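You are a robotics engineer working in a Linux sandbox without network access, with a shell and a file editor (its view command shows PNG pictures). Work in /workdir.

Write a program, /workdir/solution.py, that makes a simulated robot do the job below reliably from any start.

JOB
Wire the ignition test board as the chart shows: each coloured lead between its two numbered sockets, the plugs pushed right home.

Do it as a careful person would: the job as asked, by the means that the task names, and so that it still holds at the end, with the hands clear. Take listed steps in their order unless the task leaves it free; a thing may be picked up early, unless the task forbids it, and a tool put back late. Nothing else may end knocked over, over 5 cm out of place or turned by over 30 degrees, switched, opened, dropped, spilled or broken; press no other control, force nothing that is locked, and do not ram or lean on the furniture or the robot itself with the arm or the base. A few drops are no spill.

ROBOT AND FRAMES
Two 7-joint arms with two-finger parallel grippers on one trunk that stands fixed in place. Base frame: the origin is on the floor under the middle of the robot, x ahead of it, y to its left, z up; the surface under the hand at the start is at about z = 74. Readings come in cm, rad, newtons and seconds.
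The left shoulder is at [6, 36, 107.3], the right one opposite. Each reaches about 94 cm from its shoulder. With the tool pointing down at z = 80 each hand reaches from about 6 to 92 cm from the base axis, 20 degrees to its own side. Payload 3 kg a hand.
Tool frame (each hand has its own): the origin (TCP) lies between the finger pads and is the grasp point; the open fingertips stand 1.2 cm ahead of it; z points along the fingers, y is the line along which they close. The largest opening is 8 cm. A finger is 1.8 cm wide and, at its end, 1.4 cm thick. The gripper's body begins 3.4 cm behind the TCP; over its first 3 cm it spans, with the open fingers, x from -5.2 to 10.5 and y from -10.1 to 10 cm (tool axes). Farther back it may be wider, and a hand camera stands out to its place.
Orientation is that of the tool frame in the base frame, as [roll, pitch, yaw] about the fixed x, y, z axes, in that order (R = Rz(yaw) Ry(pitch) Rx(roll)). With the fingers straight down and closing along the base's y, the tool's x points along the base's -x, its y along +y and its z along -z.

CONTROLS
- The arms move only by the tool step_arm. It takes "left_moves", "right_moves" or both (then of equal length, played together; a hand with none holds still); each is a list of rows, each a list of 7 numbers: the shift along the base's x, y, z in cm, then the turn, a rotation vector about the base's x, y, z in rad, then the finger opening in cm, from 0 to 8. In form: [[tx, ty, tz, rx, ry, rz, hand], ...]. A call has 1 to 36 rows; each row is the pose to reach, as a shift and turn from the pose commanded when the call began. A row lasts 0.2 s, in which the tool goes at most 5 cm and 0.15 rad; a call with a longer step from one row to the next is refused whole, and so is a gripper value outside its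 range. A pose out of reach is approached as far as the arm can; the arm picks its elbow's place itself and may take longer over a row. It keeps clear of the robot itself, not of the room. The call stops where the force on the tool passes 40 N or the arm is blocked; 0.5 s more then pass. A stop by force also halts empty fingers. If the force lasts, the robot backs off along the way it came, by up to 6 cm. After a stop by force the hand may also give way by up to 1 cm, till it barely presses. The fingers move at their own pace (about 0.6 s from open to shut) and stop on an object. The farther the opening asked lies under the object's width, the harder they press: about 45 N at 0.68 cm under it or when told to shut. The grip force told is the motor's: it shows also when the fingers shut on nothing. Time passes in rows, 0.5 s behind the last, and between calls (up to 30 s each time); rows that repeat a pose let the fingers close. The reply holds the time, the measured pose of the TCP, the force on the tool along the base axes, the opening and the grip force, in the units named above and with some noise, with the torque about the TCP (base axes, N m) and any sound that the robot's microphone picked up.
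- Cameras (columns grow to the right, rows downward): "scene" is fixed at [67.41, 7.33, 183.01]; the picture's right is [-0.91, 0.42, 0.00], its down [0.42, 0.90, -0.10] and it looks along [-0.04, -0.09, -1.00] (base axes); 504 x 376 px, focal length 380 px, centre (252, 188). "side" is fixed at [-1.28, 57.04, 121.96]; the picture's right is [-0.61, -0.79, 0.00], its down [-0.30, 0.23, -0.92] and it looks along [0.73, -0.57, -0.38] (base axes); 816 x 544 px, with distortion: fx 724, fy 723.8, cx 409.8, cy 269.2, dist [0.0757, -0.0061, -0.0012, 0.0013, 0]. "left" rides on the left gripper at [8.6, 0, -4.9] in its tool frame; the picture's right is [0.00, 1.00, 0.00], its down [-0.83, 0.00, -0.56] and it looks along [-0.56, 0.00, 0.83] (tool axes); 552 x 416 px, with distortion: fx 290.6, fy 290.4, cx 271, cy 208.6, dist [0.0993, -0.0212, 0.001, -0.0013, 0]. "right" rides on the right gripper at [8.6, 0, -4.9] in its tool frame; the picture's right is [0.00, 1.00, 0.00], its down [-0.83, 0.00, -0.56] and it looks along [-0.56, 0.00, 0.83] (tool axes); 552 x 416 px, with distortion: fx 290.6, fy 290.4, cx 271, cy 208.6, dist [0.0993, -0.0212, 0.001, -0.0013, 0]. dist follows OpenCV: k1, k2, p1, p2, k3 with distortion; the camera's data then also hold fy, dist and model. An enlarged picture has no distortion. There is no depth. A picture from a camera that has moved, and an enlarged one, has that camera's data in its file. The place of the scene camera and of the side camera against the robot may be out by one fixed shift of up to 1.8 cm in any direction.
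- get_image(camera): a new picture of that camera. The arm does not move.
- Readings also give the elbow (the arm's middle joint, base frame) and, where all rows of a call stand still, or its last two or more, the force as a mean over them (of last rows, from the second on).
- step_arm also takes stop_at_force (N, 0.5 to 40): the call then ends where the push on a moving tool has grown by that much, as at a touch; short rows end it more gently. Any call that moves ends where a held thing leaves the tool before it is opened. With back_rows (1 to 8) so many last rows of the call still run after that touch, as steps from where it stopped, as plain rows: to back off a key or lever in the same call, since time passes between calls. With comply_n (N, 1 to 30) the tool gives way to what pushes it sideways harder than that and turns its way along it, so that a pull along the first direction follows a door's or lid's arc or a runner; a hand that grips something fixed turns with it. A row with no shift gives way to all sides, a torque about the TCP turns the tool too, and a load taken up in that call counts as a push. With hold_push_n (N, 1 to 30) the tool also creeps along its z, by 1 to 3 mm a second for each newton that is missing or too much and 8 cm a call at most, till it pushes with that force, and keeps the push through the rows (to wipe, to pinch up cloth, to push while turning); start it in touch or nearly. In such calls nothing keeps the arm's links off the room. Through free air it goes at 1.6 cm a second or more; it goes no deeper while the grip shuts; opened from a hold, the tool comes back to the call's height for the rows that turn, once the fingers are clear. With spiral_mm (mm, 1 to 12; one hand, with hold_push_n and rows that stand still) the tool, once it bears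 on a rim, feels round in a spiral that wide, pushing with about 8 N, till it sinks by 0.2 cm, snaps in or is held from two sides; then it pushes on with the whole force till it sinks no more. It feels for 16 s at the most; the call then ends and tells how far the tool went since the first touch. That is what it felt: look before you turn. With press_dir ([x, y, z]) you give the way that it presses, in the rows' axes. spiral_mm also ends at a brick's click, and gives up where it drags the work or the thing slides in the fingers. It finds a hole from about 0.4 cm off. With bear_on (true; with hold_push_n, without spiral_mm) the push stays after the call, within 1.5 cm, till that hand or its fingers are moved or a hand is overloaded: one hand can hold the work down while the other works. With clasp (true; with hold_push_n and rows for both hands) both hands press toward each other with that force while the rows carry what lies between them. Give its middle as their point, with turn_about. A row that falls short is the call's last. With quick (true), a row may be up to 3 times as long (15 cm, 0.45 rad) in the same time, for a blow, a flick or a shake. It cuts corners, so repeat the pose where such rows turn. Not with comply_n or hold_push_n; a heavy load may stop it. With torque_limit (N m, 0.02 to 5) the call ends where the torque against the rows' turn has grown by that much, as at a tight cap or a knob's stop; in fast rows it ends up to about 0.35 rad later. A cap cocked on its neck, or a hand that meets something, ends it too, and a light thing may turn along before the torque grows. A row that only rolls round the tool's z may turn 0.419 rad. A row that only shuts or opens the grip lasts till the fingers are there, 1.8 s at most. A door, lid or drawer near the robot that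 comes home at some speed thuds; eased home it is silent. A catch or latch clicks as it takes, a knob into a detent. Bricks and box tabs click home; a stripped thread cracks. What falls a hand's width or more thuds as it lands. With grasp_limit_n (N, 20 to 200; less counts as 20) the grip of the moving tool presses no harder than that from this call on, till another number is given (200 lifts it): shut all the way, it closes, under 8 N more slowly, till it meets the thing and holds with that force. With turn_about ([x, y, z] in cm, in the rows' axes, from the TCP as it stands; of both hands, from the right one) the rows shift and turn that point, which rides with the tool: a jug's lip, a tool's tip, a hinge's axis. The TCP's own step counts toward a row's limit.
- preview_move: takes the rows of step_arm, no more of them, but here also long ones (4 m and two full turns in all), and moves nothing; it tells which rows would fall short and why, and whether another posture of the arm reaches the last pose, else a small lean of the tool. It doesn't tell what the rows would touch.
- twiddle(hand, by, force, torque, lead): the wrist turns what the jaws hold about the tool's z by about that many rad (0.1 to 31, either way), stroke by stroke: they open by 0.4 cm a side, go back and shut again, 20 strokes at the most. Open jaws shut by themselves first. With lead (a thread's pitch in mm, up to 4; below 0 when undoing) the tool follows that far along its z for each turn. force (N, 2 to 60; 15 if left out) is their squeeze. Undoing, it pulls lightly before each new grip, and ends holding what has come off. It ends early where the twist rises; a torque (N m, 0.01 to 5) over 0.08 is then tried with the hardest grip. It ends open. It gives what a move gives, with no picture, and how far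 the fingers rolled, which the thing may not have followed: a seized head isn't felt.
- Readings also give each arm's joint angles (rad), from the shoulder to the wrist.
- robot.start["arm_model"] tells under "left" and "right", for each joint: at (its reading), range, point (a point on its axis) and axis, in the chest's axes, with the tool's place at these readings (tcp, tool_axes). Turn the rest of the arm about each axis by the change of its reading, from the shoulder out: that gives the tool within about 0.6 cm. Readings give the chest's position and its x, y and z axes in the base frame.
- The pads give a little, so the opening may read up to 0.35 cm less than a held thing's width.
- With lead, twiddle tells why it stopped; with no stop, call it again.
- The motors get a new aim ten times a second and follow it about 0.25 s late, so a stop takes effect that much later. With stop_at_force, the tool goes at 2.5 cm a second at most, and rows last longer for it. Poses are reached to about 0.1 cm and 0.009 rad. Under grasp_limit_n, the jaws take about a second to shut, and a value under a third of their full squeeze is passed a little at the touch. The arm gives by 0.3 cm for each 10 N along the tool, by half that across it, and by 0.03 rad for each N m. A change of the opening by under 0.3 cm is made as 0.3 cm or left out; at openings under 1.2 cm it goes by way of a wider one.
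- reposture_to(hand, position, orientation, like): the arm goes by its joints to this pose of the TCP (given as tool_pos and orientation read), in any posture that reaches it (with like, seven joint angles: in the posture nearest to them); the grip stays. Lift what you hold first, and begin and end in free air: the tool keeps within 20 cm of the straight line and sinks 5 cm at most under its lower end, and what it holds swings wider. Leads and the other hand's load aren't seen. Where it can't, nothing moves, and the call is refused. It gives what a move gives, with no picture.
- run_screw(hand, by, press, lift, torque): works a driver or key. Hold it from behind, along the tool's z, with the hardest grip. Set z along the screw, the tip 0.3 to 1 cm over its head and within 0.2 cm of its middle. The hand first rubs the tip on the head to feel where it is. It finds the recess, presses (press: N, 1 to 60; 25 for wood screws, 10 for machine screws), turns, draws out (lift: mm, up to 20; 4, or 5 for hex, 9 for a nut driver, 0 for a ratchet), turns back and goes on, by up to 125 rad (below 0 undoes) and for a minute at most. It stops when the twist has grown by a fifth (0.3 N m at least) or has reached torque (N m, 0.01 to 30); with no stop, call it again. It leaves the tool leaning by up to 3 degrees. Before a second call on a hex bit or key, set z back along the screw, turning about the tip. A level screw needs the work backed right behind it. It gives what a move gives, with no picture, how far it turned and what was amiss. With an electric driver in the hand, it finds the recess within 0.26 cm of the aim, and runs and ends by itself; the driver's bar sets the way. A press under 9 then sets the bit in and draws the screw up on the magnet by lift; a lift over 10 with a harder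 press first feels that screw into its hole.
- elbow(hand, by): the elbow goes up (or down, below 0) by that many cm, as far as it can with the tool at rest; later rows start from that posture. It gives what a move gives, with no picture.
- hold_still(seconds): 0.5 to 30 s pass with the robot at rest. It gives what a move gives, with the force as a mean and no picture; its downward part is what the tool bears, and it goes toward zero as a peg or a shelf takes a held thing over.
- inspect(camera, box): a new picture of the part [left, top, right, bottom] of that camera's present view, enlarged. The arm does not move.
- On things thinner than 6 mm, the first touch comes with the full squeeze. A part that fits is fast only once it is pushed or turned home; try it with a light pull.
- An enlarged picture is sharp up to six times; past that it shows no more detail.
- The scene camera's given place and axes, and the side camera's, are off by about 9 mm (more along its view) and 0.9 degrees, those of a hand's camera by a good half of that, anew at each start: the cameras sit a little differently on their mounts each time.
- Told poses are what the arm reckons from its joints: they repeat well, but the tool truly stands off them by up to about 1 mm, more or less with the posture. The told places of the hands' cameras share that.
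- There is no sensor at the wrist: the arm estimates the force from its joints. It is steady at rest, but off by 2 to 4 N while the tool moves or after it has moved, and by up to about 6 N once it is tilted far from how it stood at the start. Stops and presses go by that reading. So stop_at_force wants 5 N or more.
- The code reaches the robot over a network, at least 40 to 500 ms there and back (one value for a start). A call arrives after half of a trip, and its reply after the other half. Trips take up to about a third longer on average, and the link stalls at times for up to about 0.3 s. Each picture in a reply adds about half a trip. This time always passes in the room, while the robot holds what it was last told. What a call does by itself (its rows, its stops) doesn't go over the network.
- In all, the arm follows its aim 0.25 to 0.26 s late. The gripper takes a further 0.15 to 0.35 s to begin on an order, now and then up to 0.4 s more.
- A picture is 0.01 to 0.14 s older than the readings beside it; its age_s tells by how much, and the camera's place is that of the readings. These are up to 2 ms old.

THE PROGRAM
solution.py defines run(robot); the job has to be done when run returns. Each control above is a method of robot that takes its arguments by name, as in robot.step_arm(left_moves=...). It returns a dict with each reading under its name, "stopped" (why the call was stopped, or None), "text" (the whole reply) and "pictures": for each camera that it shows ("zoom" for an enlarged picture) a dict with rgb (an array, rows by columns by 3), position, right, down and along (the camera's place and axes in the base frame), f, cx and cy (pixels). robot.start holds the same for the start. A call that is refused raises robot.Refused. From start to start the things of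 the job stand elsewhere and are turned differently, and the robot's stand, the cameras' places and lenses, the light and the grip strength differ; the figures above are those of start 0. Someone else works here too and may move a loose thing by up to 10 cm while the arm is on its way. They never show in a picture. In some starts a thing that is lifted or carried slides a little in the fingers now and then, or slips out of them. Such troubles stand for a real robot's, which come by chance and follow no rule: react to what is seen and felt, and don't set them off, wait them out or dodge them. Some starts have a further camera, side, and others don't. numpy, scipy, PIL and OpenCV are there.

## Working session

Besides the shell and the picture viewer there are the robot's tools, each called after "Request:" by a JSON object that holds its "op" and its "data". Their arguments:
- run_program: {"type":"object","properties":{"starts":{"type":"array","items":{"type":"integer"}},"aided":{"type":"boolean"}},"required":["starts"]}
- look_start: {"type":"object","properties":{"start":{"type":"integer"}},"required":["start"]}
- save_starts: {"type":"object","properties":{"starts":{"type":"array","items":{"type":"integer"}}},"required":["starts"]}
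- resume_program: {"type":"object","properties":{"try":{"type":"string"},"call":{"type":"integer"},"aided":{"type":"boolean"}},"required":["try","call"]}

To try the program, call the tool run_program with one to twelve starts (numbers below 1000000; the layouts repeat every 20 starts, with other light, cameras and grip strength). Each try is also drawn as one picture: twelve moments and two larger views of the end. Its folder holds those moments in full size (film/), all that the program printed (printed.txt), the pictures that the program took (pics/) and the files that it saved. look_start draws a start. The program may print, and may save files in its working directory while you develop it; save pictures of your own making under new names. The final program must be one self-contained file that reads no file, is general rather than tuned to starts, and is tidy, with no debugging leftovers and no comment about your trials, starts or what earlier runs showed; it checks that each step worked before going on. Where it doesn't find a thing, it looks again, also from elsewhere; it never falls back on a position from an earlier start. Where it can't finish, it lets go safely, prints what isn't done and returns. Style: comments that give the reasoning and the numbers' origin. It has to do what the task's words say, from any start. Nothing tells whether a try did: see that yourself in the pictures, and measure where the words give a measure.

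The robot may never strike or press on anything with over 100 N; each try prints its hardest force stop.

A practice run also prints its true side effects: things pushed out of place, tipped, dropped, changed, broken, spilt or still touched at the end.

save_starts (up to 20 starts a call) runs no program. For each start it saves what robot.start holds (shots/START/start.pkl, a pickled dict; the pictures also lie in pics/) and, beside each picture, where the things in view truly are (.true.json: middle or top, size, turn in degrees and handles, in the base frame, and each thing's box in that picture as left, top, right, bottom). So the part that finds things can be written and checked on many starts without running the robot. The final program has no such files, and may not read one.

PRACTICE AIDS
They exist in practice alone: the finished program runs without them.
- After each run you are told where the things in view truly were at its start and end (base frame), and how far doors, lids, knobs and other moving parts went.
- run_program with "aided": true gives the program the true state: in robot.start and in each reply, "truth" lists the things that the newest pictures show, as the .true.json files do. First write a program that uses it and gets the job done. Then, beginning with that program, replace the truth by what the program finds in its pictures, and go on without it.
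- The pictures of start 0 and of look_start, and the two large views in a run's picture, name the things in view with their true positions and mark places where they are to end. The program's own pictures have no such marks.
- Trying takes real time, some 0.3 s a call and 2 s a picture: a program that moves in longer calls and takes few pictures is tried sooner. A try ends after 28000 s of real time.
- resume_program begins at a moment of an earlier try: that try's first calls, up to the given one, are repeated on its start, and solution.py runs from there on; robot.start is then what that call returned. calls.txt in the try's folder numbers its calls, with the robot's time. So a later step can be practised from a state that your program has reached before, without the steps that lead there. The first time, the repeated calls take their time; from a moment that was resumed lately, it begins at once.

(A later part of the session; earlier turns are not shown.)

Request:
{"op": "run_program", "data": {"starts": [1,27,48,74,80,104,42,3,25,66,97,110], "aided": true}}

```text
start 1: the program ran to its end; ended at 244 s after 135 calls; force stops 0; side effects: none; picture: runs/011_start1/film.png
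truly, at the start (base frame, cm): red lead middle [32.9, 32.0, 74.3]; red plug middle [30.6, 20.5, 74.6], turned -179.0 degrees; red plug middle [35.8, 20.6, 74.6], turned 2.0 degrees; blue lead middle [45.4, 36.0, 74.3]; blue plug middle [39.3, 25.9, 74.6], turned 162.0 degrees; blue plug middle [44.2, 24.3, 74.6], turned 161.0 degrees; white lead middle [57.3, 35.4, 74.3]; white plug middle [54.9, 23.8, 74.6], turned -179.0 degrees; white plug middle [60.1, 23.9, 74.6], turned 1.0 degrees; yellow lead middle [29.6, -42.5, 74.3]; yellow plug middle [30.3, -30.7, 74.6], turned 164.0 degrees; yellow plug middle [35.3, -32.1, 74.6], turned -16.0 degrees; green lead middle [40.9, -43.7, 74.3]; green plug middle [41.9, -32.0, 74.6], turned 163.0 degrees; green plug middle [46.8, -33.5, 74.6], turned -17.0 degrees; black lead middle [51.3, -39.8, 74.3]
truly, at the end (base frame, cm): red lead middle [40.3, 3.8, 85.3]; red plug middle [31.8, -0.9, 79.4], turned 128.0 degrees; red plug middle [38.6, 12.5, 79.2], turned -143.0 degrees; blue lead middle [45.4, 36.0, 74.3]; blue plug middle [39.3, 25.9, 74.6], turned 162.0 degrees; blue plug middle [44.2, 24.3, 74.6], turned 161.0 degrees; white lead middle [57.3, 35.4, 74.3]; white plug middle [54.9, 23.8, 74.6], turned -179.0 degrees; white plug middle [60.1, 23.9, 74.6], turned 1.0 degrees; yellow lead middle [29.6, -42.5, 74.3]; yellow plug middle [30.3, -30.7, 74.6], turned 164.0 degrees; yellow plug middle [35.3, -32.1, 74.6], turned -16.0 degrees; green lead middle [40.9, -43.7, 74.3]; green plug middle [41.9, -32.0, 74.6], turned 163.0 degrees; green plug middle [46.8, -33.5, 74.6], turned -17.0 degrees; black lead middle [51.3, -39.8, 74.3]

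start 27: the program ran to its end; ended at 130 s after 81 calls; force stops 0; side effects: none; picture: runs/011_start27/film.png
truly, at the start (base frame, cm): red lead middle [31.8, 44.0, 74.4]; red plug middle [32.2, 31.8, 74.6], turned -171.0 degrees; red plug middle [35.7, 33.6, 74.6], turned -171.0 degrees; blue lead middle [38.7, 41.5, 74.3]; blue plug middle [43.2, 30.6, 74.6], turned 31.0 degrees; blue plug middle [47.5, 33.5, 74.6], turned 36.0 degrees; white lead middle [59.8, 44.0, 74.3]; white plug middle [56.0, 32.8, 74.6], turned 174.0 degrees; white plug middle [61.1, 32.2, 74.6], turned -6.0 degrees; yellow lead middle [34.6, -31.7, 74.3]; yellow plug middle [30.7, -20.5, 74.6], turned -174.0 degrees; yellow plug middle [35.9, -20.0, 74.6], turned 7.0 degrees; green lead middle [46.0, -33.4, 74.3]; green plug middle [42.8, -22.1, 74.6], turned -177.0 degrees; green plug middle [48.0, -21.8, 74.6], turned 3.0 degrees; black lead middle [53.4, -34.6, 74.3]
truly, at the end (base frame, cm): red lead middle [31.9, 43.9, 74.3]; red plug middle [32.3, 31.8, 74.6], turned -171.0 degrees; red plug middle [35.8, 33.6, 74.6], turned 4.0 degrees; blue lead middle [50.1, 20.9, 83.3]; blue plug middle [44.5, 27.7, 75.0], turned 112.0 degrees; blue plug middle [40.0, 17.9, 79.2], turned -146.0 degrees; white lead middle [59.8, 44.0, 74.3]; white plug middle [56.0, 32.8, 74.6], turned 174.0 degrees; white plug middle [61.1, 32.2, 74.6], turned -6.0 degrees; yellow lead middle [34.6, -31.7, 74.3]; yellow plug middle [30.7, -20.5, 74.6], turned -174.0 degrees; yellow plug middle [35.9, -20.0, 74.6], turned 7.0 degrees; green lead middle [46.0, -33.4, 74.3]; green plug middle [42.8, -22.1, 74.6], turned -177.0 degrees; green plug middle [48.0, -21.8, 74.6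], turned 3.0 degrees; black lead middle [53.4, -34.6, 74.3]

start 48: the program ran to its end; ended at 83 s after 46 calls; force stops 0; side effects: tb yellow b is still touched; picture: runs/011_start48/film.png
truly, at the start (base frame, cm): red lead middle [30.1, 25.1, 74.3]; red plug middle [29.6, 13.3, 74.6], turned -170.0 degrees; red plug middle [34.7, 14.2, 74.6], turned 11.0 degrees; blue lead middle [46.0, 21.5, 74.3]; blue plug middle [42.4, 10.3, 74.6], turned 175.0 degrees; blue plug middle [47.6, 9.8, 74.6], turned -4.0 degrees; white lead middle [53.2, 28.9, 74.3]; white plug middle [49.0, 17.8, 74.6], turned 173.0 degrees; white plug middle [54.2, 17.1, 74.6], turned -8.0 degrees; yellow lead middle [34.1, -52.8, 74.3]; yellow plug middle [28.8, -42.3, 74.6], turned -166.0 degrees; yellow plug middle [33.8, -41.0, 74.6], turned 15.0 degrees; green lead middle [48.1, -50.1, 74.5]; green plug middle [42.1, -40.4, 74.6], turned -167.0 degrees; green plug middle [46.4, -38.3, 74.6], turned 15.0 degrees; black lead middle [51.3, -50.1, 74.3]
truly, at the end (base frame, cm): red lead middle [30.1, 25.1, 74.3]; red plug middle [29.6, 13.3, 74.6], turned -170.0 degrees; red plug middle [34.7, 14.2, 74.6], turned 11.0 degrees; blue lead middle [46.0, 21.5, 74.3]; blue plug middle [42.4, 10.3, 74.6], turned 175.0 degrees; blue plug middle [47.6, 9.8, 74.6], turned -4.0 degrees; white lead middle [53.2, 28.9, 74.3]; white plug middle [49.0, 17.8, 74.6], turned 173.0 degrees; white plug middle [54.2, 17.1, 74.6], turned -8.0 degrees; yellow lead middle [39.7, -49.3, 83.3]; yellow plug middle [28.1, -42.4, 74.6], turned 46.0 degrees; yellow plug middle [41.2, -41.2, 96.1], turned 175.0 degrees; green lead middle [48.1, -50.1, 74.5]; green plug middle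 [42.1, -40.4, 74.6], turned -167.0 degrees; green plug middle [46.4, -38.3, 74.6], turned 15.0 degrees; black lead middle [51.3, -50.1, 74.3]
CRASH on.py", line 1042, in turn_plug
    helper.move(above, near, opening=3.6)
    ~~~~~~~~~~~^^^^^^^^^^^^^^^^^^^^^^^^^^
  File "solution.py", line 290, in move
    raise Trouble(f"the {self.name} hand cannot reach {np.round(goal.origin)}")
<run_path>.Trouble: the left hand cannot reach [ 41. -35.  96.]

start 74: the program ran to its end; ended at 147 s after 93 calls; force stops 0; side effects: none; picture: runs/011_start74/film.png
truly, at the start (base frame, cm): red lead middle [36.0, 38.4, 74.5]; red plug middle [29.5, 28.8, 74.6], turned -27.0 degrees; red plug middle [33.9, 26.8, 74.6], turned -29.0 degrees; blue lead middle [38.4, 36.2, 74.4]; blue plug middle [41.8, 24.7, 74.6], turned -149.0 degrees; blue plug middle [46.2, 27.5, 74.6], turned -154.0 degrees; white lead middle [49.9, 38.6, 74.3]; white plug middle [51.0, 26.9, 74.6], turned -162.0 degrees; white plug middle [55.9, 28.5, 74.6], turned 18.0 degrees; yellow lead middle [29.6, -38.1, 74.3]; yellow plug middle [30.4, -26.4, 74.6], turned 163.0 degrees; yellow plug middle [35.4, -27.8, 74.6], turned -16.0 degrees; green lead middle [47.6, -35.6, 74.3]; green plug middle [41.9, -25.4, 74.6], turned -162.0 degrees; green plug middle [46.8, -23.8, 74.6], turned 18.0 degrees; black lead middle [55.0, -36.2, 74.3]
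truly, at the end (base frame, cm): red lead middle [36.0, 38.4, 74.5]; red plug middle [29.5, 28.8, 74.6], turned -27.0 degrees; red plug middle [33.9, 26.8, 74.6], turned -29.0 degrees; blue lead middle [38.4, 36.2, 74.4]; blue plug middle [41.8, 24.7, 74.6], turned -149.0 degrees; blue plug middle [46.2, 27.5, 74.6], turned -154.0 degrees; white lead middle [49.9, 38.6, 74.3]; white plug middle [51.0, 26.9, 74.6], turned -162.0 degrees; white plug middle [55.9, 28.5, 74.6], turned 18.0 degrees; yellow lead middle [29.6, -38.1, 74.3]; yellow plug middle [30.4, -26.4, 74.6], turned 163.0 degrees; yellow plug middle [35.4, -27.8, 74.6], turned -16.0 degrees; green lead middle [32.9, -21.1, 77.6]; green plug middle [32.1, -13.0, 79.2], turned -25.0 degrees; green plug middle [46.8, -21.6, 74.6], turned 100.0 degrees; black lead middle [55.0, -36.2, 74.3]

start 80: the program ran to its end; ended at 308 s after 155 calls; force stops 0; side effects: tb white a is still touched; tb white lead is still touched; picture: runs/011_start80/film.png
truly, at the start (base frame, cm): red lead middle [58.0, 31.9, 74.3]; red plug middle [52.7, 21.2, 74.6], turned 167.0 degrees; red plug middle [57.8, 20.2, 74.6], turned 167.0 degrees; blue lead middle [64.4, 32.2, 74.3]; blue plug middle [66.7, 20.5, 74.6], turned 24.0 degrees; blue plug middle [71.5, 22.7, 74.6], turned 25.0 degrees; white lead middle [78.9, 35.0, 74.3]; white plug middle [78.5, 23.2, 74.6], turned -170.0 degrees; white plug middle [83.6, 24.2, 74.6], turned 10.0 degrees; yellow lead middle [61.5, -42.6, 74.3]; yellow plug middle [55.6, -32.3, 74.6], turned -163.0 degrees; yellow plug middle [60.6, -30.8, 74.6], turned 17.0 degrees; green lead middle [69.4, -43.7, 74.3]; green plug middle [68.2, -32.0, 74.6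], turned 173.0 degrees; green plug middle [73.4, -32.6, 74.6], turned -7.0 degrees; black lead middle [85.7, -42.6, 74.3]
truly, at the end (base frame, cm): red lead middle [58.0, 31.9, 74.3]; red plug middle [52.7, 21.2, 74.6], turned 167.0 degrees; red plug middle [57.9, 20.1, 74.6], turned 167.0 degrees; blue lead middle [64.4, 32.1, 74.3]; blue plug middle [66.7, 20.5, 74.6], turned 25.0 degrees; blue plug middle [71.5, 22.5, 74.6], turned 25.0 degrees; white lead middle [64.0, 12.7, 82.9]; white plug middle [64.0, 4.0, 80.8], turned 85.0 degrees; white plug middle [55.5, 9.7, 79.2], turned 52.0 degrees; yellow lead middle [61.5, -42.6, 74.3]; yellow plug middle [55.6, -32.3, 74.6], turned -163.0 degrees; yellow plug middle [60.6, -30.8, 74.6], turned 17.0 degrees; green lead middle [69.4, -43.7, 74.3]; green plug middle [68.2, -32.0, 74.6], turned 173.0 degrees; green plug middle [73.4, -32.6, 74.6], turned -7.0 degrees; black lead middle [85.7, -42.6, 74.3]
CRASH run
    try: _run(REC)
         ~~~~^^^^^
  File "solution.py", line 1213, in run
    insert(hand, bench, free[0])
    ~~~~~~^^^^^^^^^^^^^^^^^^^^^^
  File "solution.py", line 1181, in insert
    raise Trouble(f"the pin did not find socket {socket}")
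<run_path>.Trouble: the pin did not find socket 3

start 104: the program ran to its end; ended at 117 s after 59 calls; force stops 0; side effects: tb black b is still touched; tb green a is still touched; picture: runs/011_start104/film.png
truly, at the start (base frame, cm): red lead middle [49.0, 26.0, 74.3]; red plug middle [51.6, 14.5, 74.6], turned -155.0 degrees; red plug middle [56.3, 16.7, 74.6], turned 25.0 degrees; blue lead middle [65.2, 30.6, 74.3]; blue plug middle [62.6, 19.1, 74.6], turned 180.0 degrees; blue plug middle [67.8, 19.1, 74.6], turned 179.0 degrees; white lead middle [79.0, 31.1, 74.3]; white plug middle [72.4, 21.3, 74.6], turned 159.0 degrees; white plug middle [77.2, 19.4, 74.6], turned -21.0 degrees; yellow lead middle [50.1, -48.0, 74.3]; yellow plug middle [49.7, -36.2, 74.6], turned 169.0 degrees; yellow plug middle [54.8, -37.2, 74.6], turned -10.0 degrees; green lead middle [60.9, -46.3, 74.3]; green plug middle [62.0, -34.6, 74.6], turned 162.0 degrees; green plug middle [67.0, -36.2, 74.6], turned -18.0 degrees; black lead middle [77.2, -48.3, 74.3]
truly, at the end (base frame, cm): red lead middle [49.0, 26.0, 74.3]; red plug middle [51.6, 14.5, 74.6], turned -155.0 degrees; red plug middle [56.3, 16.7, 74.6], turned 25.0 degrees; blue lead middle [65.2, 30.6, 74.3]; blue plug middle [62.6, 19.1, 74.6], turned 180.0 degrees; blue plug middle [67.8, 19.1, 74.6], turned 179.0 degrees; white lead middle [79.0, 31.1, 74.3]; white plug middle [72.4, 21.3, 74.6], turned 159.0 degrees; white plug middle [77.2, 19.4, 74.6], turned -21.0 degrees; yellow lead middle [50.1, -47.9, 74.3]; yellow plug middle [49.7, -36.2, 74.6], turned 169.0 degrees; yellow plug middle [54.5, -36.8, 74.6], turned -10.0 degrees; green lead middle [60.4, -46.2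, 74.3]; green plug middle [62.3, -34.9, 74.6], turned 169.0 degrees; green plug middle [66.9, -36.2, 74.6], turned -19.0 degrees; black lead middle [60.9, -45.9, 74.4]
CRASH lution.py", line 1211, in run
    pick_plug(hand, bench, views, colour, grasps[0][2])
    ~~~~~~~~~^^^^^^^^^^^^^^^^^^^^^^^^^^^^^^^^^^^^^^^^^^
  File "solution.py", line 932, in pick_plug
    raise Trouble(f"the fingers missed the {colour} plug")
<run_path>.Trouble: the fingers missed the black plug

start 42: the program ran to its end; ended at 196 s after 133 calls; force stops 0; side effects: tb yellow a is still touched; picture: runs/011_start42/film.png
truly, at the start (base frame, cm): red lead middle [44.7, 30.4, 74.3]; red plug middle [42.8, 18.7, 74.6], turned -177.0 degrees; red plug middle [48.0, 19.1, 74.6], turned 4.0 degrees; blue lead middle [58.8, 31.4, 74.3]; blue plug middle [54.2, 20.5, 74.6], turned 170.0 degrees; blue plug middle [59.3, 19.6, 74.6], turned 170.0 degrees; white lead middle [70.7, 30.3, 74.2]; white plug middle [64.5, 20.7, 74.6], turned 153.0 degrees; white plug middle [69.2, 18.3, 74.6], turned -27.0 degrees; yellow lead middle [40.1, -47.3, 74.3]; yellow plug middle [41.5, -35.6, 74.6], turned 160.0 degrees; yellow plug middle [46.4, -37.3, 74.6], turned -19.0 degrees; green lead middle [51.9, -43.5, 74.3]; green plug middle [51.2, -31.7, 74.6], turned 171.0 degrees; green plug middle [56.3, -32.6, 74.6], turned -9.0 degrees; black lead middle [64.1, -47.5, 74.3]
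truly, at the end (base frame, cm): red lead middle [44.7, 30.4, 74.3]; red plug middle [42.8, 18.7, 74.6], turned -177.0 degrees; red plug middle [48.0, 19.1, 74.6], turned 4.0 degrees; blue lead middle [58.8, 31.4, 74.3]; blue plug middle [54.2, 20.5, 74.6], turned 170.0 degrees; blue plug middle [59.3, 19.6, 74.6], turned 170.0 degrees; white lead middle [70.7, 30.3, 74.2]; white plug middle [64.5, 20.7, 74.6], turned 153.0 degrees; white plug middle [69.2, 18.3, 74.6], turned -27.0 degrees; yellow lead middle [49.3, -6.4, 84.3]; yellow plug middle [40.6, 4.2, 80.8], turned 16.0 degrees; yellow plug middle [49.8, -20.2, 79.2], turned -7.0 degrees; green lead middle [51.9, -43.5, 74.3]; green plug middle [51.2, -31.7, 74.6], turned 172.0 degrees; green plug middle [56.3, -32.6, 74.6], turned -9.0 degrees; black lead middle [64.1, -47.5, 74.3]
CRASH run
    try: _run(REC)
         ~~~~^^^^^
  File "solution.py", line 1213, in run
    insert(hand, bench, free[0])
    ~~~~~~^^^^^^^^^^^^^^^^^^^^^^
  File "solution.py", line 1181, in insert
    raise Trouble(f"the pin did not find socket {socket}")
<run_path>.Trouble: the pin did not find socket 7

start 3: the program ran to its end; ended at 193 s after 126 calls; force stops 0; side effects: none; picture: runs/011_start3/film.png
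truly, at the start (base frame, cm): red lead middle [38.4, 27.2, 74.3]; red plug middle [33.1, 16.7, 74.6], turned 166.0 degrees; red plug middle [38.2, 15.4, 74.6], turned -14.0 degrees; blue lead middle [48.7, 24.8, 74.3]; blue plug middle [48.9, 13.0, 74.6], turned -167.0 degrees; blue plug middle [53.9, 14.3, 74.6], turned -167.0 degrees; white lead middle [64.0, 27.9, 74.3]; white plug middle [58.1, 17.7, 74.6], turned 162.0 degrees; white plug middle [63.0, 16.1, 74.6], turned -17.0 degrees; yellow lead middle [34.1, -50.6, 74.3]; yellow plug middle [33.1, -38.9, 74.6], turned 172.0 degrees; yellow plug middle [38.3, -39.6, 74.6], turned -8.0 degrees; green lead middle [45.7, -52.6, 74.3]; green plug middle [48.1, -41.0, 74.6], turned 156.0 degrees; green plug middle [52.8, -43.1, 74.6], turned -24.0 degrees; black lead middle [64.8, -50.3, 74.3]
truly, at the end (base frame, cm): red lead middle [44.9, -4.3, 86.0]; red plug middle [36.3, -8.2, 79.2], turned 151.0 degrees; red plug middle [44.4, 4.5, 79.2], turned -143.0 degrees; blue lead middle [48.7, 24.8, 74.3]; blue plug middle [48.9, 13.0, 74.6], turned -166.0 degrees; blue plug middle [53.9, 14.3, 74.6], turned 14.0 degrees; white lead middle [64.0, 27.9, 74.3]; white plug middle [58.1, 17.7, 74.6], turned 162.0 degrees; white plug middle [63.0, 16.1, 74.6], turned -17.0 degrees; yellow lead middle [34.1, -50.6, 74.3]; yellow plug middle [33.1, -38.9, 74.6], turned 172.0 degrees; yellow plug middle [38.3, -39.6, 74.6], turned -8.0 degrees; green lead middle [45.7, -52.6, 74.3]; green plug middle [48.1, -41.0, 74.6], turned 156.0 degrees; green plug middle [52.8, -43.1, 74.6], turned -24.0 degrees; black lead middle [64.8, -50.3, 74.3]

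start 25: the program ran to its end; ended at 132 s after 92 calls; force stops 0; side effects: tb blue b is still touched; tb blue lead is still touched; picture: runs/011_start25/film.png
truly, at the start (base frame, cm): red lead middle [41.1, 45.6, 74.3]; red plug middle [39.5, 33.9, 74.6], turned -175.0 degrees; red plug middle [44.6, 34.4, 74.6], turned 5.0 degrees; blue lead middle [51.9, 47.0, 74.3]; blue plug middle [48.6, 35.7, 74.6], turned 176.0 degrees; blue plug middle [53.8, 35.4, 74.6], turned -3.0 degrees; white lead middle [59.2, 44.8, 74.3]; white plug middle [59.5, 33.0, 74.6], turned -166.0 degrees; white plug middle [64.5, 34.3, 74.6], turned 14.0 degrees; yellow lead middle [38.0, -30.7, 74.3]; yellow plug middle [38.8, -18.9, 74.6], turned 164.0 degrees; yellow plug middle [43.7, -20.3, 74.6], turned -16.0 degrees; green lead middle [52.2, -32.9, 74.3]; green plug middle [51.3, -21.1, 74.6], turned 172.0 degrees; green plug middle [56.5, -21.9, 74.6], turned -8.0 degrees; black lead middle [69.0, -31.0, 74.3]
truly, at the end (base frame, cm): red lead middle [41.1, 45.6, 74.3]; red plug middle [39.5, 33.9, 74.6], turned -175.0 degrees; red plug middle [44.6, 34.4, 74.6], turned 5.0 degrees; blue lead middle [57.5, 24.5, 79.6]; blue plug middle [48.0, 33.2, 74.6], turned 62.0 degrees; blue plug middle [49.9, 19.9, 80.7], turned -138.0 degrees; white lead middle [59.2, 44.8, 74.3]; white plug middle [59.5, 33.0, 74.6], turned -166.0 degrees; white plug middle [64.5, 34.3, 74.6], turned 14.0 degrees; yellow lead middle [38.0, -30.7, 74.3]; yellow plug middle [38.8, -18.9, 74.6], turned 164.0 degrees; yellow plug middle [43.7, -20.3, 74.6], turned -16.0 degrees; green lead middle [52.2, -32.9, 74.3]; green plug middle [51.3, -21.1, 74.6], turned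 172.0 degrees; green plug middle [56.5, -21.9, 74.6], turned -8.0 degrees; black lead middle [69.0, -31.0, 74.3]
CRASH run
    try: _run(REC)
         ~~~~^^^^^
  File "solution.py", line 1213, in run
    insert(hand, bench, free[0])
    ~~~~~~^^^^^^^^^^^^^^^^^^^^^^
  File "solution.py", line 1181, in insert
    raise Trouble(f"the pin did not find socket {socket}")
<run_path>.Trouble: the pin did not find socket 2

start 66: the program ran to its end; ended at 144 s after 78 calls; force stops 0; side effects: none; picture: runs/011_start66/film.png
truly, at the start (base frame, cm): red lead middle [40.9, 41.4, 74.3]; red plug middle [42.6, 29.7, 74.6], turned -159.0 degrees; red plug middle [47.4, 31.6, 74.6], turned 21.0 degrees; blue lead middle [53.7, 41.6, 74.3]; blue plug middle [52.9, 29.8, 74.6], turned -172.0 degrees; blue plug middle [58.0, 30.6, 74.6], turned -172.0 degrees; white lead middle [65.3, 39.5, 74.3]; white plug middle [64.4, 27.7, 74.6], turned -172.0 degrees; white plug middle [69.5, 28.5, 74.6], turned 9.0 degrees; yellow lead middle [47.6, -35.8, 74.3]; yellow plug middle [42.2, -25.2, 74.6], turned 14.0 degrees; yellow plug middle [47.3, -24.1, 74.6], turned 12.0 degrees; green lead middle [54.2, -37.2, 74.3]; green plug middle [52.1, -25.9, 74.6], turned -179.0 degrees; green plug middle [57.1, -25.5, 74.6], turned 178.0 degrees; black lead middle [62.4, -36.8, 74.3]
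truly, at the end (base frame, cm): red lead middle [40.9, 41.4, 74.3]; red plug middle [42.6, 29.7, 74.6], turned -159.0 degrees; red plug middle [47.4, 31.6, 74.6], turned 21.0 degrees; blue lead middle [53.7, 41.6, 74.3]; blue plug middle [52.9, 29.8, 74.6], turned -172.0 degrees; blue plug middle [58.0, 30.6, 74.6], turned -172.0 degrees; white lead middle [65.3, 39.5, 74.3]; white plug middle [64.4, 27.7, 74.6], turned -172.0 degrees; white plug middle [69.5, 28.5, 74.6], turned 9.0 degrees; yellow lead middle [51.5, -32.5, 74.3]; yellow plug middle [42.3, -25.1, 74.6], turned 35.0 degrees; yellow plug middle [47.2, -21.5, 74.6], turned -126.0 degrees; green lead middle [43.9, -20.6, 77.7]; green plug middle [42.5, -11.4, 79.2], turned -24.0 degrees; green plug middle [57.8, -25.1, 74.6], turned 94.0 degrees; black lead middle [62.4, -36.8, 74.3]

start 97: the program ran to its end; ended at 73 s after 41 calls; force stops 0; side effects: tb white lead is still touched; picture: runs/011_start97/film.png
truly, at the start (base frame, cm): red lead middle [34.4, 29.5, 74.3]; red plug middle [28.9, 19.1, 74.6], turned 165.0 degrees; red plug middle [33.9, 17.7, 74.6], turned -15.0 degrees; blue lead middle [42.9, 29.9, 74.3]; blue plug middle [40.7, 18.2, 74.6], turned -178.0 degrees; blue plug middle [45.9, 18.5, 74.6], turned -178.0 degrees; white lead middle [59.3, 30.5, 74.3]; white plug middle [51.8, 21.4, 74.6], turned 153.0 degrees; white plug middle [56.5, 19.1, 74.6], turned -26.0 degrees; yellow lead middle [29.9, -45.9, 74.3]; yellow plug middle [31.4, -34.2, 74.6], turned 160.0 degrees; yellow plug middle [36.3, -36.0, 74.6], turned -20.0 degrees; green lead middle [43.0, -48.4, 74.3]; green plug middle [41.0, -36.8, 74.6], turned 177.0 degrees; green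 plug middle [46.2, -37.1, 74.6], turned -3.0 degrees; black lead middle [53.5, -44.6, 74.3]
truly, at the end (base frame, cm): red lead middle [34.4, 29.5, 74.3]; red plug middle [28.9, 19.1, 74.6], turned 165.0 degrees; red plug middle [33.9, 17.7, 74.6], turned -15.0 degrees; blue lead middle [42.9, 29.9, 74.3]; blue plug middle [40.7, 18.2, 74.6], turned -178.0 degrees; blue plug middle [45.9, 18.5, 74.6], turned -178.0 degrees; white lead middle [58.9, 30.8, 74.3]; white plug middle [51.8, 22.0, 74.6], turned 172.0 degrees; white plug middle [56.4, 19.0, 74.6], turned 154.0 degrees; yellow lead middle [29.9, -45.9, 74.3]; yellow plug middle [31.4, -34.2, 74.6], turned 160.0 degrees; yellow plug middle [36.3, -36.0, 74.6], turned -20.0 degrees; green lead middle [43.0, -48.4, 74.3]; green plug middle [41.0, -36.8, 74.6], turned 177.0 degrees; green plug middle [46.2, -37.1, 74.6], turned -3.0 degrees; black lead middle [53.5, -44.6, 74.3]
CRASH   File "solution.py", line 1210, in run
    lay_out(hand, bench, views, colour, plugs); continue
    ~~~~~~~^^^^^^^^^^^^^^^^^^^^^^^^^^^^^^^^^^^
  File "solution.py", line 974, in lay_out
    raise Trouble(f"the fingers missed the {colour} cord")
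<run_path>.Trouble: the fingers missed the white cord

start 110: the program ran to its end; ended at 195 s after 80 calls; force stops 0; side effects: none; picture: runs/011_start110/film.png
truly, at the start (base frame, cm): red lead middle [42.7, 25.7, 74.4]; red plug middle [42.1, 13.8, 74.6], turned -174.0 degrees; red plug middle [46.6, 14.8, 74.6], turned -166.0 degrees; blue lead middle [47.4, 25.6, 74.3]; blue plug middle [51.9, 14.4, 74.6], turned -147.0 degrees; blue plug middle [56.0, 17.9, 74.6], turned -149.0 degrees; white lead middle [65.8, 27.6, 74.3]; white plug middle [60.9, 16.8, 74.6], turned 168.0 degrees; white plug middle [66.0, 15.8, 74.6], turned -12.0 degrees; yellow lead middle [46.6, -53.0, 74.3]; yellow plug middle [39.8, -43.4, 74.6], turned -157.0 degrees; yellow plug middle [44.6, -41.4, 74.6], turned 23.0 degrees; green lead middle [56.7, -52.7, 74.3]; green plug middle [49.4, -43.4, 74.6], turned -154.0 degrees; green plug middle [54.1, -41.2, 74.6], turned 26.0 degrees; black lead middle [68.4, -51.8, 74.3]
truly, at the end (base frame, cm): red lead middle [42.7, 25.7, 74.4]; red plug middle [42.1, 13.8, 74.6], turned -174.0 degrees; red plug middle [46.6, 14.8, 74.6], turned -166.0 degrees; blue lead middle [47.4, 25.6, 74.3]; blue plug middle [51.9, 14.4, 74.6], turned -147.0 degrees; blue plug middle [56.0, 17.9, 74.6], turned -149.0 degrees; white lead middle [65.8, 27.6, 74.3]; white plug middle [60.9, 16.8, 74.6], turned 168.0 degrees; white plug middle [66.0, 15.8, 74.6], turned -12.0 degrees; yellow lead middle [56.0, -48.8, 74.3]; yellow plug middle [42.4, -53.6, 74.6], turned 94.0 degrees; yellow plug middle [52.8, -33.4, 74.6], turned -157.0 degrees; green lead middle [50.4, -48.8, 74.5]; green plug middle [45.9, -38.6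, 74.6], turned -179.0 degrees; green plug middle [52.6, -36.4, 74.6], turned 8.0 degrees; black lead middle [68.4, -51.8, 74.3]
```

```bash
cd /workdir && for s in 1 3; do echo == $s; cut -c1-260 runs/011_start$s/my.txt; done
```

```text
== 1
[4 7s] rough 0.719
[26 49s] board [32.066 -4.349 77.987] 4.9 [52, 50] 0.363 [array([ 0.206, -0.272, -0.006,  0.001,  0.004,  0.001]), array([-0.2  ,  0.405, -0.289, -0.003, -0.005, -0.003])]
[28 58s] chart [-0.788 -0.7    1.125] 0.535
[31 63s] fits [1. 1. 1. 0. 0. 1. 1. 1. 1. 1. 0. 1.] [0.   0.   0.   0.   0.   0.   0.   0.   0.25 0.   0.   0.  ]
[33 66s] chart [-0.788 -0.525  0.25 ] 0.7
[36 72s] fits [1. 1. 1. 1. 1. 1. 1. 1. 1. 1. 1. 1.] [0.   0.22 0.   0.   0.   0.   0.   0.   0.2  0.   0.   0.  ]
[36 72s] {'red': [1, 8], 'blue': [2, 9], 'yellow': [5, 7], 'green': [10, 12], 'white': [3, 6], 'black': [4, 11]}
[38 79s] posture left [-0.18 -0.32  0.63  2.76 -0.34  0.87 -0.91]
[39 81s] restored [-0.04 -0.29  0.48  2.76 -0.4   0.89 -0.86] [39.   27.63 93.06]
[42 83s] plugs red [(array([ 30.68,  20.41, 270.75,   0.  ,   0.  ]), array([0.98, 0.99])), (array([ 35.89,  20.55, 271.5 ,   0.  ,   0.  ]), array([0.97, 0.99]))] [0.98, 0.98, 0.98, 0.98, 0.98, 0.59] [([30.6, 20.5, 74.6], 90), ([35.8, 20.6, 74.6], 90)]
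[44 86s] close [ 35.876  20.533 270.375   2.      0.   ] [0.971 0.989 0.933] [35.876 20.533 74.632] [([30.6, 20.5, 74.6], 90), ([35.8, 20.6, 74.6], 90)]
[48 93s] picked -0.001 1.06 [35.89 20.66 75.34] [-1.7 -0.4 -0.4]
[50 97s] posture right [-0.09  0.16 -0.5   2.35  1.12  1.96 -1.04]
[51 101s] meet [41.066 20.651 95.987]
[52 101s] [([29.9, 20.4, 74.6], 90), ([41.1, 22.9, 96.0], 90)]
[54 105s] pin 0.38 [ 3.2 -0.3 -0.9] [-1.3  0.  -1.3] 1.06
[58 112s] flipped [([29.9, 20.4, 74.6], 90), ([41.1, 23.0, 95.9], 90)] [41.066 22.901 95.987]
[60 116s] regripped 1.1 [-2.3  0.6  3.3] [4.  0.4 0. ] 0.093
[63 119s] after [([30.0, 20.3, 74.6], 90), ([41.1, 23.0, 95.9], 90)]
[65 124s] yaws 1 [(np.float64(-0.68), 40), (np.float64(-0.57), 30), (np.float64(-0.46), 20)]
[67 129s] hover [([29.8, 19.3, 74.6], 90), ([39.2, 12.0, 81.2], 0)]
[68 132s] touch [ 0.516 -0.556 -0.151] [-1.8  2.  -0.9]
[70 134s] press [ 0.496 -0.616 -0.141] [-1.6  1.5  1.7]
[71 134s] tip [-0.015 -0.026  0.   ] [ 0.069 -0.065  0.141] 2.5 0.605 [([29.8, 19.2, 74.6], 90), ([39.2, 11.9, 80.1], 0)]
[73 138s] over [0.005 0.035 0.41 ]
[74 140s] poke True [-0.035 -0.015 -0.28 ] [-0.2  0.5 -1.6] False
[76 143s] push True [-0.035 -0.015 -0.92 ] [-2.1  1.4 -0.6] True
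[77 143s] [([29.8, 19.2, 74.6], 90), ([38.6, 12.5, 79.2], 0)] [38.653 12.475 77.987]
[79 147s] joints [0.672, -0.271, 0.009, 2.704, -0.321, 0.696, 1.623] [-0.164, 0.164, -0.424, 2.354, 1.119, 1.955, -1.04]
[80 152s] posture left [ 0.84 -0.27 -0.42  2.73 -0.66  1.   -0.66]
[81 154s] restored [-0.04 -0.28  0.48  2.76 -0.41  0.89 -0.85] [39.17 27.61 92.97]
[84 156s] plugs red [(array([ 30.1 ,  19.24, 192.75,   9.  ,   0.09]), array([ nan, 0.81]))] [0.7, 0.71, 0.54, 0.57, 0.58, 0.56] [([29.8, 19.2, 74.6], 90), ([38.6, 12.5, 79.2], 0)]
[86 162s] close [ 29.948  19.098 192.375   4.      0.   ] [  nan 0.839 0.887] [29.948 19.098 74.676] [([29.8, 19.2, 74.6], 90), ([38.6, 12.5, 79.2], 0)]
[90 169s] picked 0.064 1.06 [30.08 19.19 75.29] [-1.8  0.9  1.7]
[92 174s] posture right [-0.16  0.16 -0.42  2.35  1.12  1.96 -1.04]
[93 178s] meet [41.066 20.651 95.987]
[94 178s] [([41.0, 22.7, 96.1], 91), ([38.6, 12.5, 79.2], 0)]
[96 182s] pin 0.43 [ 0.7 -0.2  1. ] [-2.2 -0.2 -2.2] 1.06
[100 189s] flipped [([41.0, 22.7, 96.0], 90), ([38.6, 12.5, 79.2], 0)] [41.066 22.901 95.987]
[102 194s] regripped 1.08 [-1.6  2.1  2. ] [ 1.3  0.1 -0.8] 0.089
[105 196s] after [([41.0, 22.7, 96.0], 90), ([38.6, 12.5, 79.2], 0)]
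[107 201s] yaws 8 [(np.float64(-0.46), 20), (np.float64(-0.35), 10), (np.float64(-0.24), 0)]
[109 207s] hover [([32.1, -1.8, 80.9], 1), ([38.6, 12.5, 79.2], 0)]
[110 209s] touch [ 0.24  -0.775  0.059] [-1.6  0.1  0.4]
[112 211s] press [ 0.25  -0.765  0.059] [-1.4  0.6  2.6]
[113 211s] tip [ 0.109 -0.027  0.   ] [-0.051 -0.112 -0.059] 3.375 0.631 [([32.0, -1.8, 80.1], 1), ([38.6, 12.5, 79.2], 0)]
[115 215s] over [ 0.012 -0.01   0.37 ]
[116 217s] poke True [-0.028  0.01  -0.09 ] [-1.4  2.5 -0.4] False
[119 221s] touch [ 0.303 -0.763  0.059] [-0.5  0.6 -1.3]
[121 222s] press [ 0.303 -0.763  0.059] [-0.6  1.1  0.7]
[122 222s] tip [ 0.124 -0.057  0.   ] [-0.181 -0.096 -0.059] 6.5 0.625 [([32.0, -1.7, 80.1], 4), ([38.6, 12.5, 79.2], 0)]
[125 228s] over [0.012 0.002 0.43 ]
[126 230s] poke True [-0.008  0.022 -0.3  ] [-1.4  1.1 -0.7] False
[128 232s] push True [-0.108  0.032 -0.73 ] [-3.6 -0.8 -1.6] False
[129 232s] [([31.9, -0.9, 79.4], 6), ([38.6, 12.5, 79.2], 0)] [31.776 -0.961 77.987]
[131 237s] joints [0.572, -0.157, 0.436, 2.553, -0.215, 0.696, 1.515] [-0.209, 0.154, -0.375, 2.356, 1.11, 1.941, -1.038]
[132 241s] posture left [ 0.5  -0.26 -0.08  2.75 -0.58  0.95 -0.73]
[135 243s] end [([31.8, -0.9, 79.4], 3), ([38.6, 12.5, 79.2], 0)]
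cpu 16.4
== 3
[4 7s] rough 0.744
[26 40s] board [ 36.256 -11.727  78.014] -0.329 [51, 48] 0.597 [array([-0.209,  0.186, -0.171, -0.005,  0.009,  0.001]), array([ 0.301,  0.438,  0.379, -0.007,  0.002,  0.002])]
[28 48s] chart [ 0.    -1.137  0.5  ] 0.529
[31 52s] fits [0.07 1.   1.   1.   1.   1.   1.   1.   1.   1.   1.   1.  ] [0.07 0.09 0.   0.   0.   0.   0.   0.   0.05 0.   0.   0.  ]
[33 55s] chart [-0.175 -1.137  0.25 ] 0.688
[36 60s] fits [1. 1. 1. 1. 1. 1. 1. 1. 1. 1. 1. 1.] [0.   0.14 0.   0.   0.   0.   0.   0.   0.2  0.   0.   0.  ]
[36 60s] {'red': [1, 8], 'blue': [2, 9], 'yellow': [5, 7], 'green': [10, 12], 'white': [3, 6], 'black': [4, 11]}
[38 66s] posture left [ 0.12 -0.06  0.43  2.52 -0.47  1.   -0.7 ]
[39 67s] restored [-0.08 -0.06  0.62  2.52 -0.46  0.99 -0.71] [43.24 20.29 93.04]
[42 68s] plugs red [(array([ 38.27,  15.29, 256.5 ,   0.  ,   0.  ]), array([0.97, 0.99])), (array([ 33.26,  16.57, 254.25,   3.  ,   0.  ]), array([ nan, 0.99]))] [0.8, 0.98, 0.8, 0.94, 0.98, 0.59] [([33.1, 16.7, 74.6], 90), ([38.2, 15.4, 74.6], 90)]
[44 72s] close [ 38.246  15.302 256.125   0.      0.   ] [0.965 0.985 0.968] [38.246 15.302 74.614] [([33.1, 16.7, 74.6], 90), ([38.2, 15.4, 74.6], 90)]
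[48 77s] picked -0.001 1.07 [38.3  15.43 75.35] [-0.4  0.2  0.5]
[50 80s] posture right [-0.37  0.27 -0.36  2.19  1.02  2.06 -1.05]
[51 84s] meet [45.256 13.273 96.014]
[52 84s] [([32.5, 16.6, 74.6], 90), ([45.3, 15.7, 96.0], 90)]
[54 86s] pin 0.4 [-0.2  2.2 -0.6] [ 0.4  0.2 -0.3] 1.06
[58 93s] flipped [([32.5, 16.6, 74.6], 90), ([45.3, 15.6, 95.9], 90)] [45.256 15.523 96.014]
[60 96s] regripped 1.13 [-1.6  0.7  3.3] [-3.1  1.5 -1.2] 0.095
[63 98s] after [([32.5, 16.5, 74.6], 90), ([45.3, 15.6, 95.9], 90)]
[65 102s] yaws 1 [(np.float64(-0.68), 40), (np.float64(-0.57), 30), (np.float64(-0.46), 20)]
[67 107s] hover [([33.1, 15.4, 74.6], 90), ([44.9, 3.9, 81.3], 1)]
[68 109s] touch [ 0.54  -0.608 -0.288] [1.1 0.3 1.3]
[70 110s] press [ 0.54  -0.608 -0.298] [0.9 0.9 3.6]
[71 110s] tip [ 0.066 -0.082  0.   ] [ 0.054 -0.133  0.298] 3.25 0.636 [([33.1, 15.4, 74.6], 90), ([45.0, 3.9, 80.1], 1)]
[74 114s] over [-0.049 -0.024  0.41 ]
[75 116s] poke True [-0.019 -0.014 -0.34 ] [-0.2 -0.9  0.7] False
[77 119s] push True [-0.019 -0.034 -0.98 ] [0.3 1.2 1.2] True
[78 119s] [([33.1, 15.4, 74.6], 90), ([44.4, 4.5, 79.2], 1)] [44.349  4.427 78.014]
[80 122s] joints [0.342, 0.003, 0.394, 2.4, -0.316, 0.731, 1.667] [-0.389, 0.267, -0.337, 2.19, 1.019, 2.059, -1.049]
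[81 127s] posture left [ 0.3  -0.05  0.26  2.52 -0.48  0.99 -0.69]
[84 128s] plugs red [(array([ 33.18,  15.19, 174.  ,   1.5 ,   0.  ]), array([0.94, 0.97]))] [0.96, 0.96, 0.58, 0.57, 0.59] [([33.1, 15.4, 74.6], 90), ([44.4, 4.5, 79.2], 1)]
[86 133s] close [ 33.181  15.227 175.125   5.5     0.   ] [0.926 0.976 0.999] [33.181 15.227 74.736] [([33.1, 15.4, 74.6], 90), ([44.4, 4.5, 79.2], 1)]
[90 139s] picked 0.059 1.04 [33.28 15.23 75.38] [-0.2  0.7  1.1]
[92 144s] posture right [-0.39  0.27 -0.34  2.19  1.02  2.06 -1.05]
[93 147s] meet [45.256 13.273 96.014]
[94 147s] [([45.3, 15.4, 95.9], 90), ([44.4, 4.5, 79.2], 1)]
[96 150s] pin 0.43 [-2.1  2.9 -0.7] [ 0.7 -0.3  3. ] 1.04
[100 157s] flipped [([45.3, 15.4, 95.9], 90), ([44.4, 4.5, 79.2], 1)] [45.256 15.523 96.014]
[102 160s] regripped 1.08 [-0.5  0.5  2.3] [-3.6  2.9  0.8] 0.074
[105 162s] after [([45.2, 15.3, 95.9], 90), ([44.4, 4.5, 79.2], 1)]
[107 166s] yaws 8 [(np.float64(-0.46), 20), (np.float64(-0.35), 10), (np.float64(-0.24), 0)]
[109 172s] hover [([36.6, -9.1, 80.9], 1), ([44.4, 4.5, 79.2], 1)]
[110 174s] touch [ 0.292 -0.844  0.102] [-0.3  0.6  2.1]
[112 175s] press [ 0.275 -0.797  0.092] [0.3 0.4 4.7]
[113 175s] tip [ 0.054 -0.033  0.   ] [ 0.085 -0.155 -0.092] 3.25 0.636 [([36.6, -9.1, 80.1], 1), ([44.4, 4.5, 79.2], 1)]
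[116 179s] over [-0.036 -0.01   0.39 ]
[117 181s] poke True [ 0.004 -0.01  -0.35 ] [-0.8  1.   0.7] False
[119 183s] push False [ 0.024 -0.03  -0.95 ] [-3.4  8.2 24.3] True
[120 183s] [([36.3, -8.2, 79.2], 1), ([44.4, 4.5, 79.2], 0)] [36.276 -8.327 78.014]
[122 187s] joints [0.688, 0.117, 0.328, 2.276, -0.354, 0.744, 1.623] [-0.407, 0.269, -0.319, 2.19, 1.019, 2.063, -1.045]
[123 191s] posture left [ 0.4  -0.05  0.15  2.52 -0.48  1.   -0.69]
[126 192s] end [([36.3, -8.2, 79.2], 1), ([44.4, 4.5, 79.2], 0)]
cpu 15.2
```

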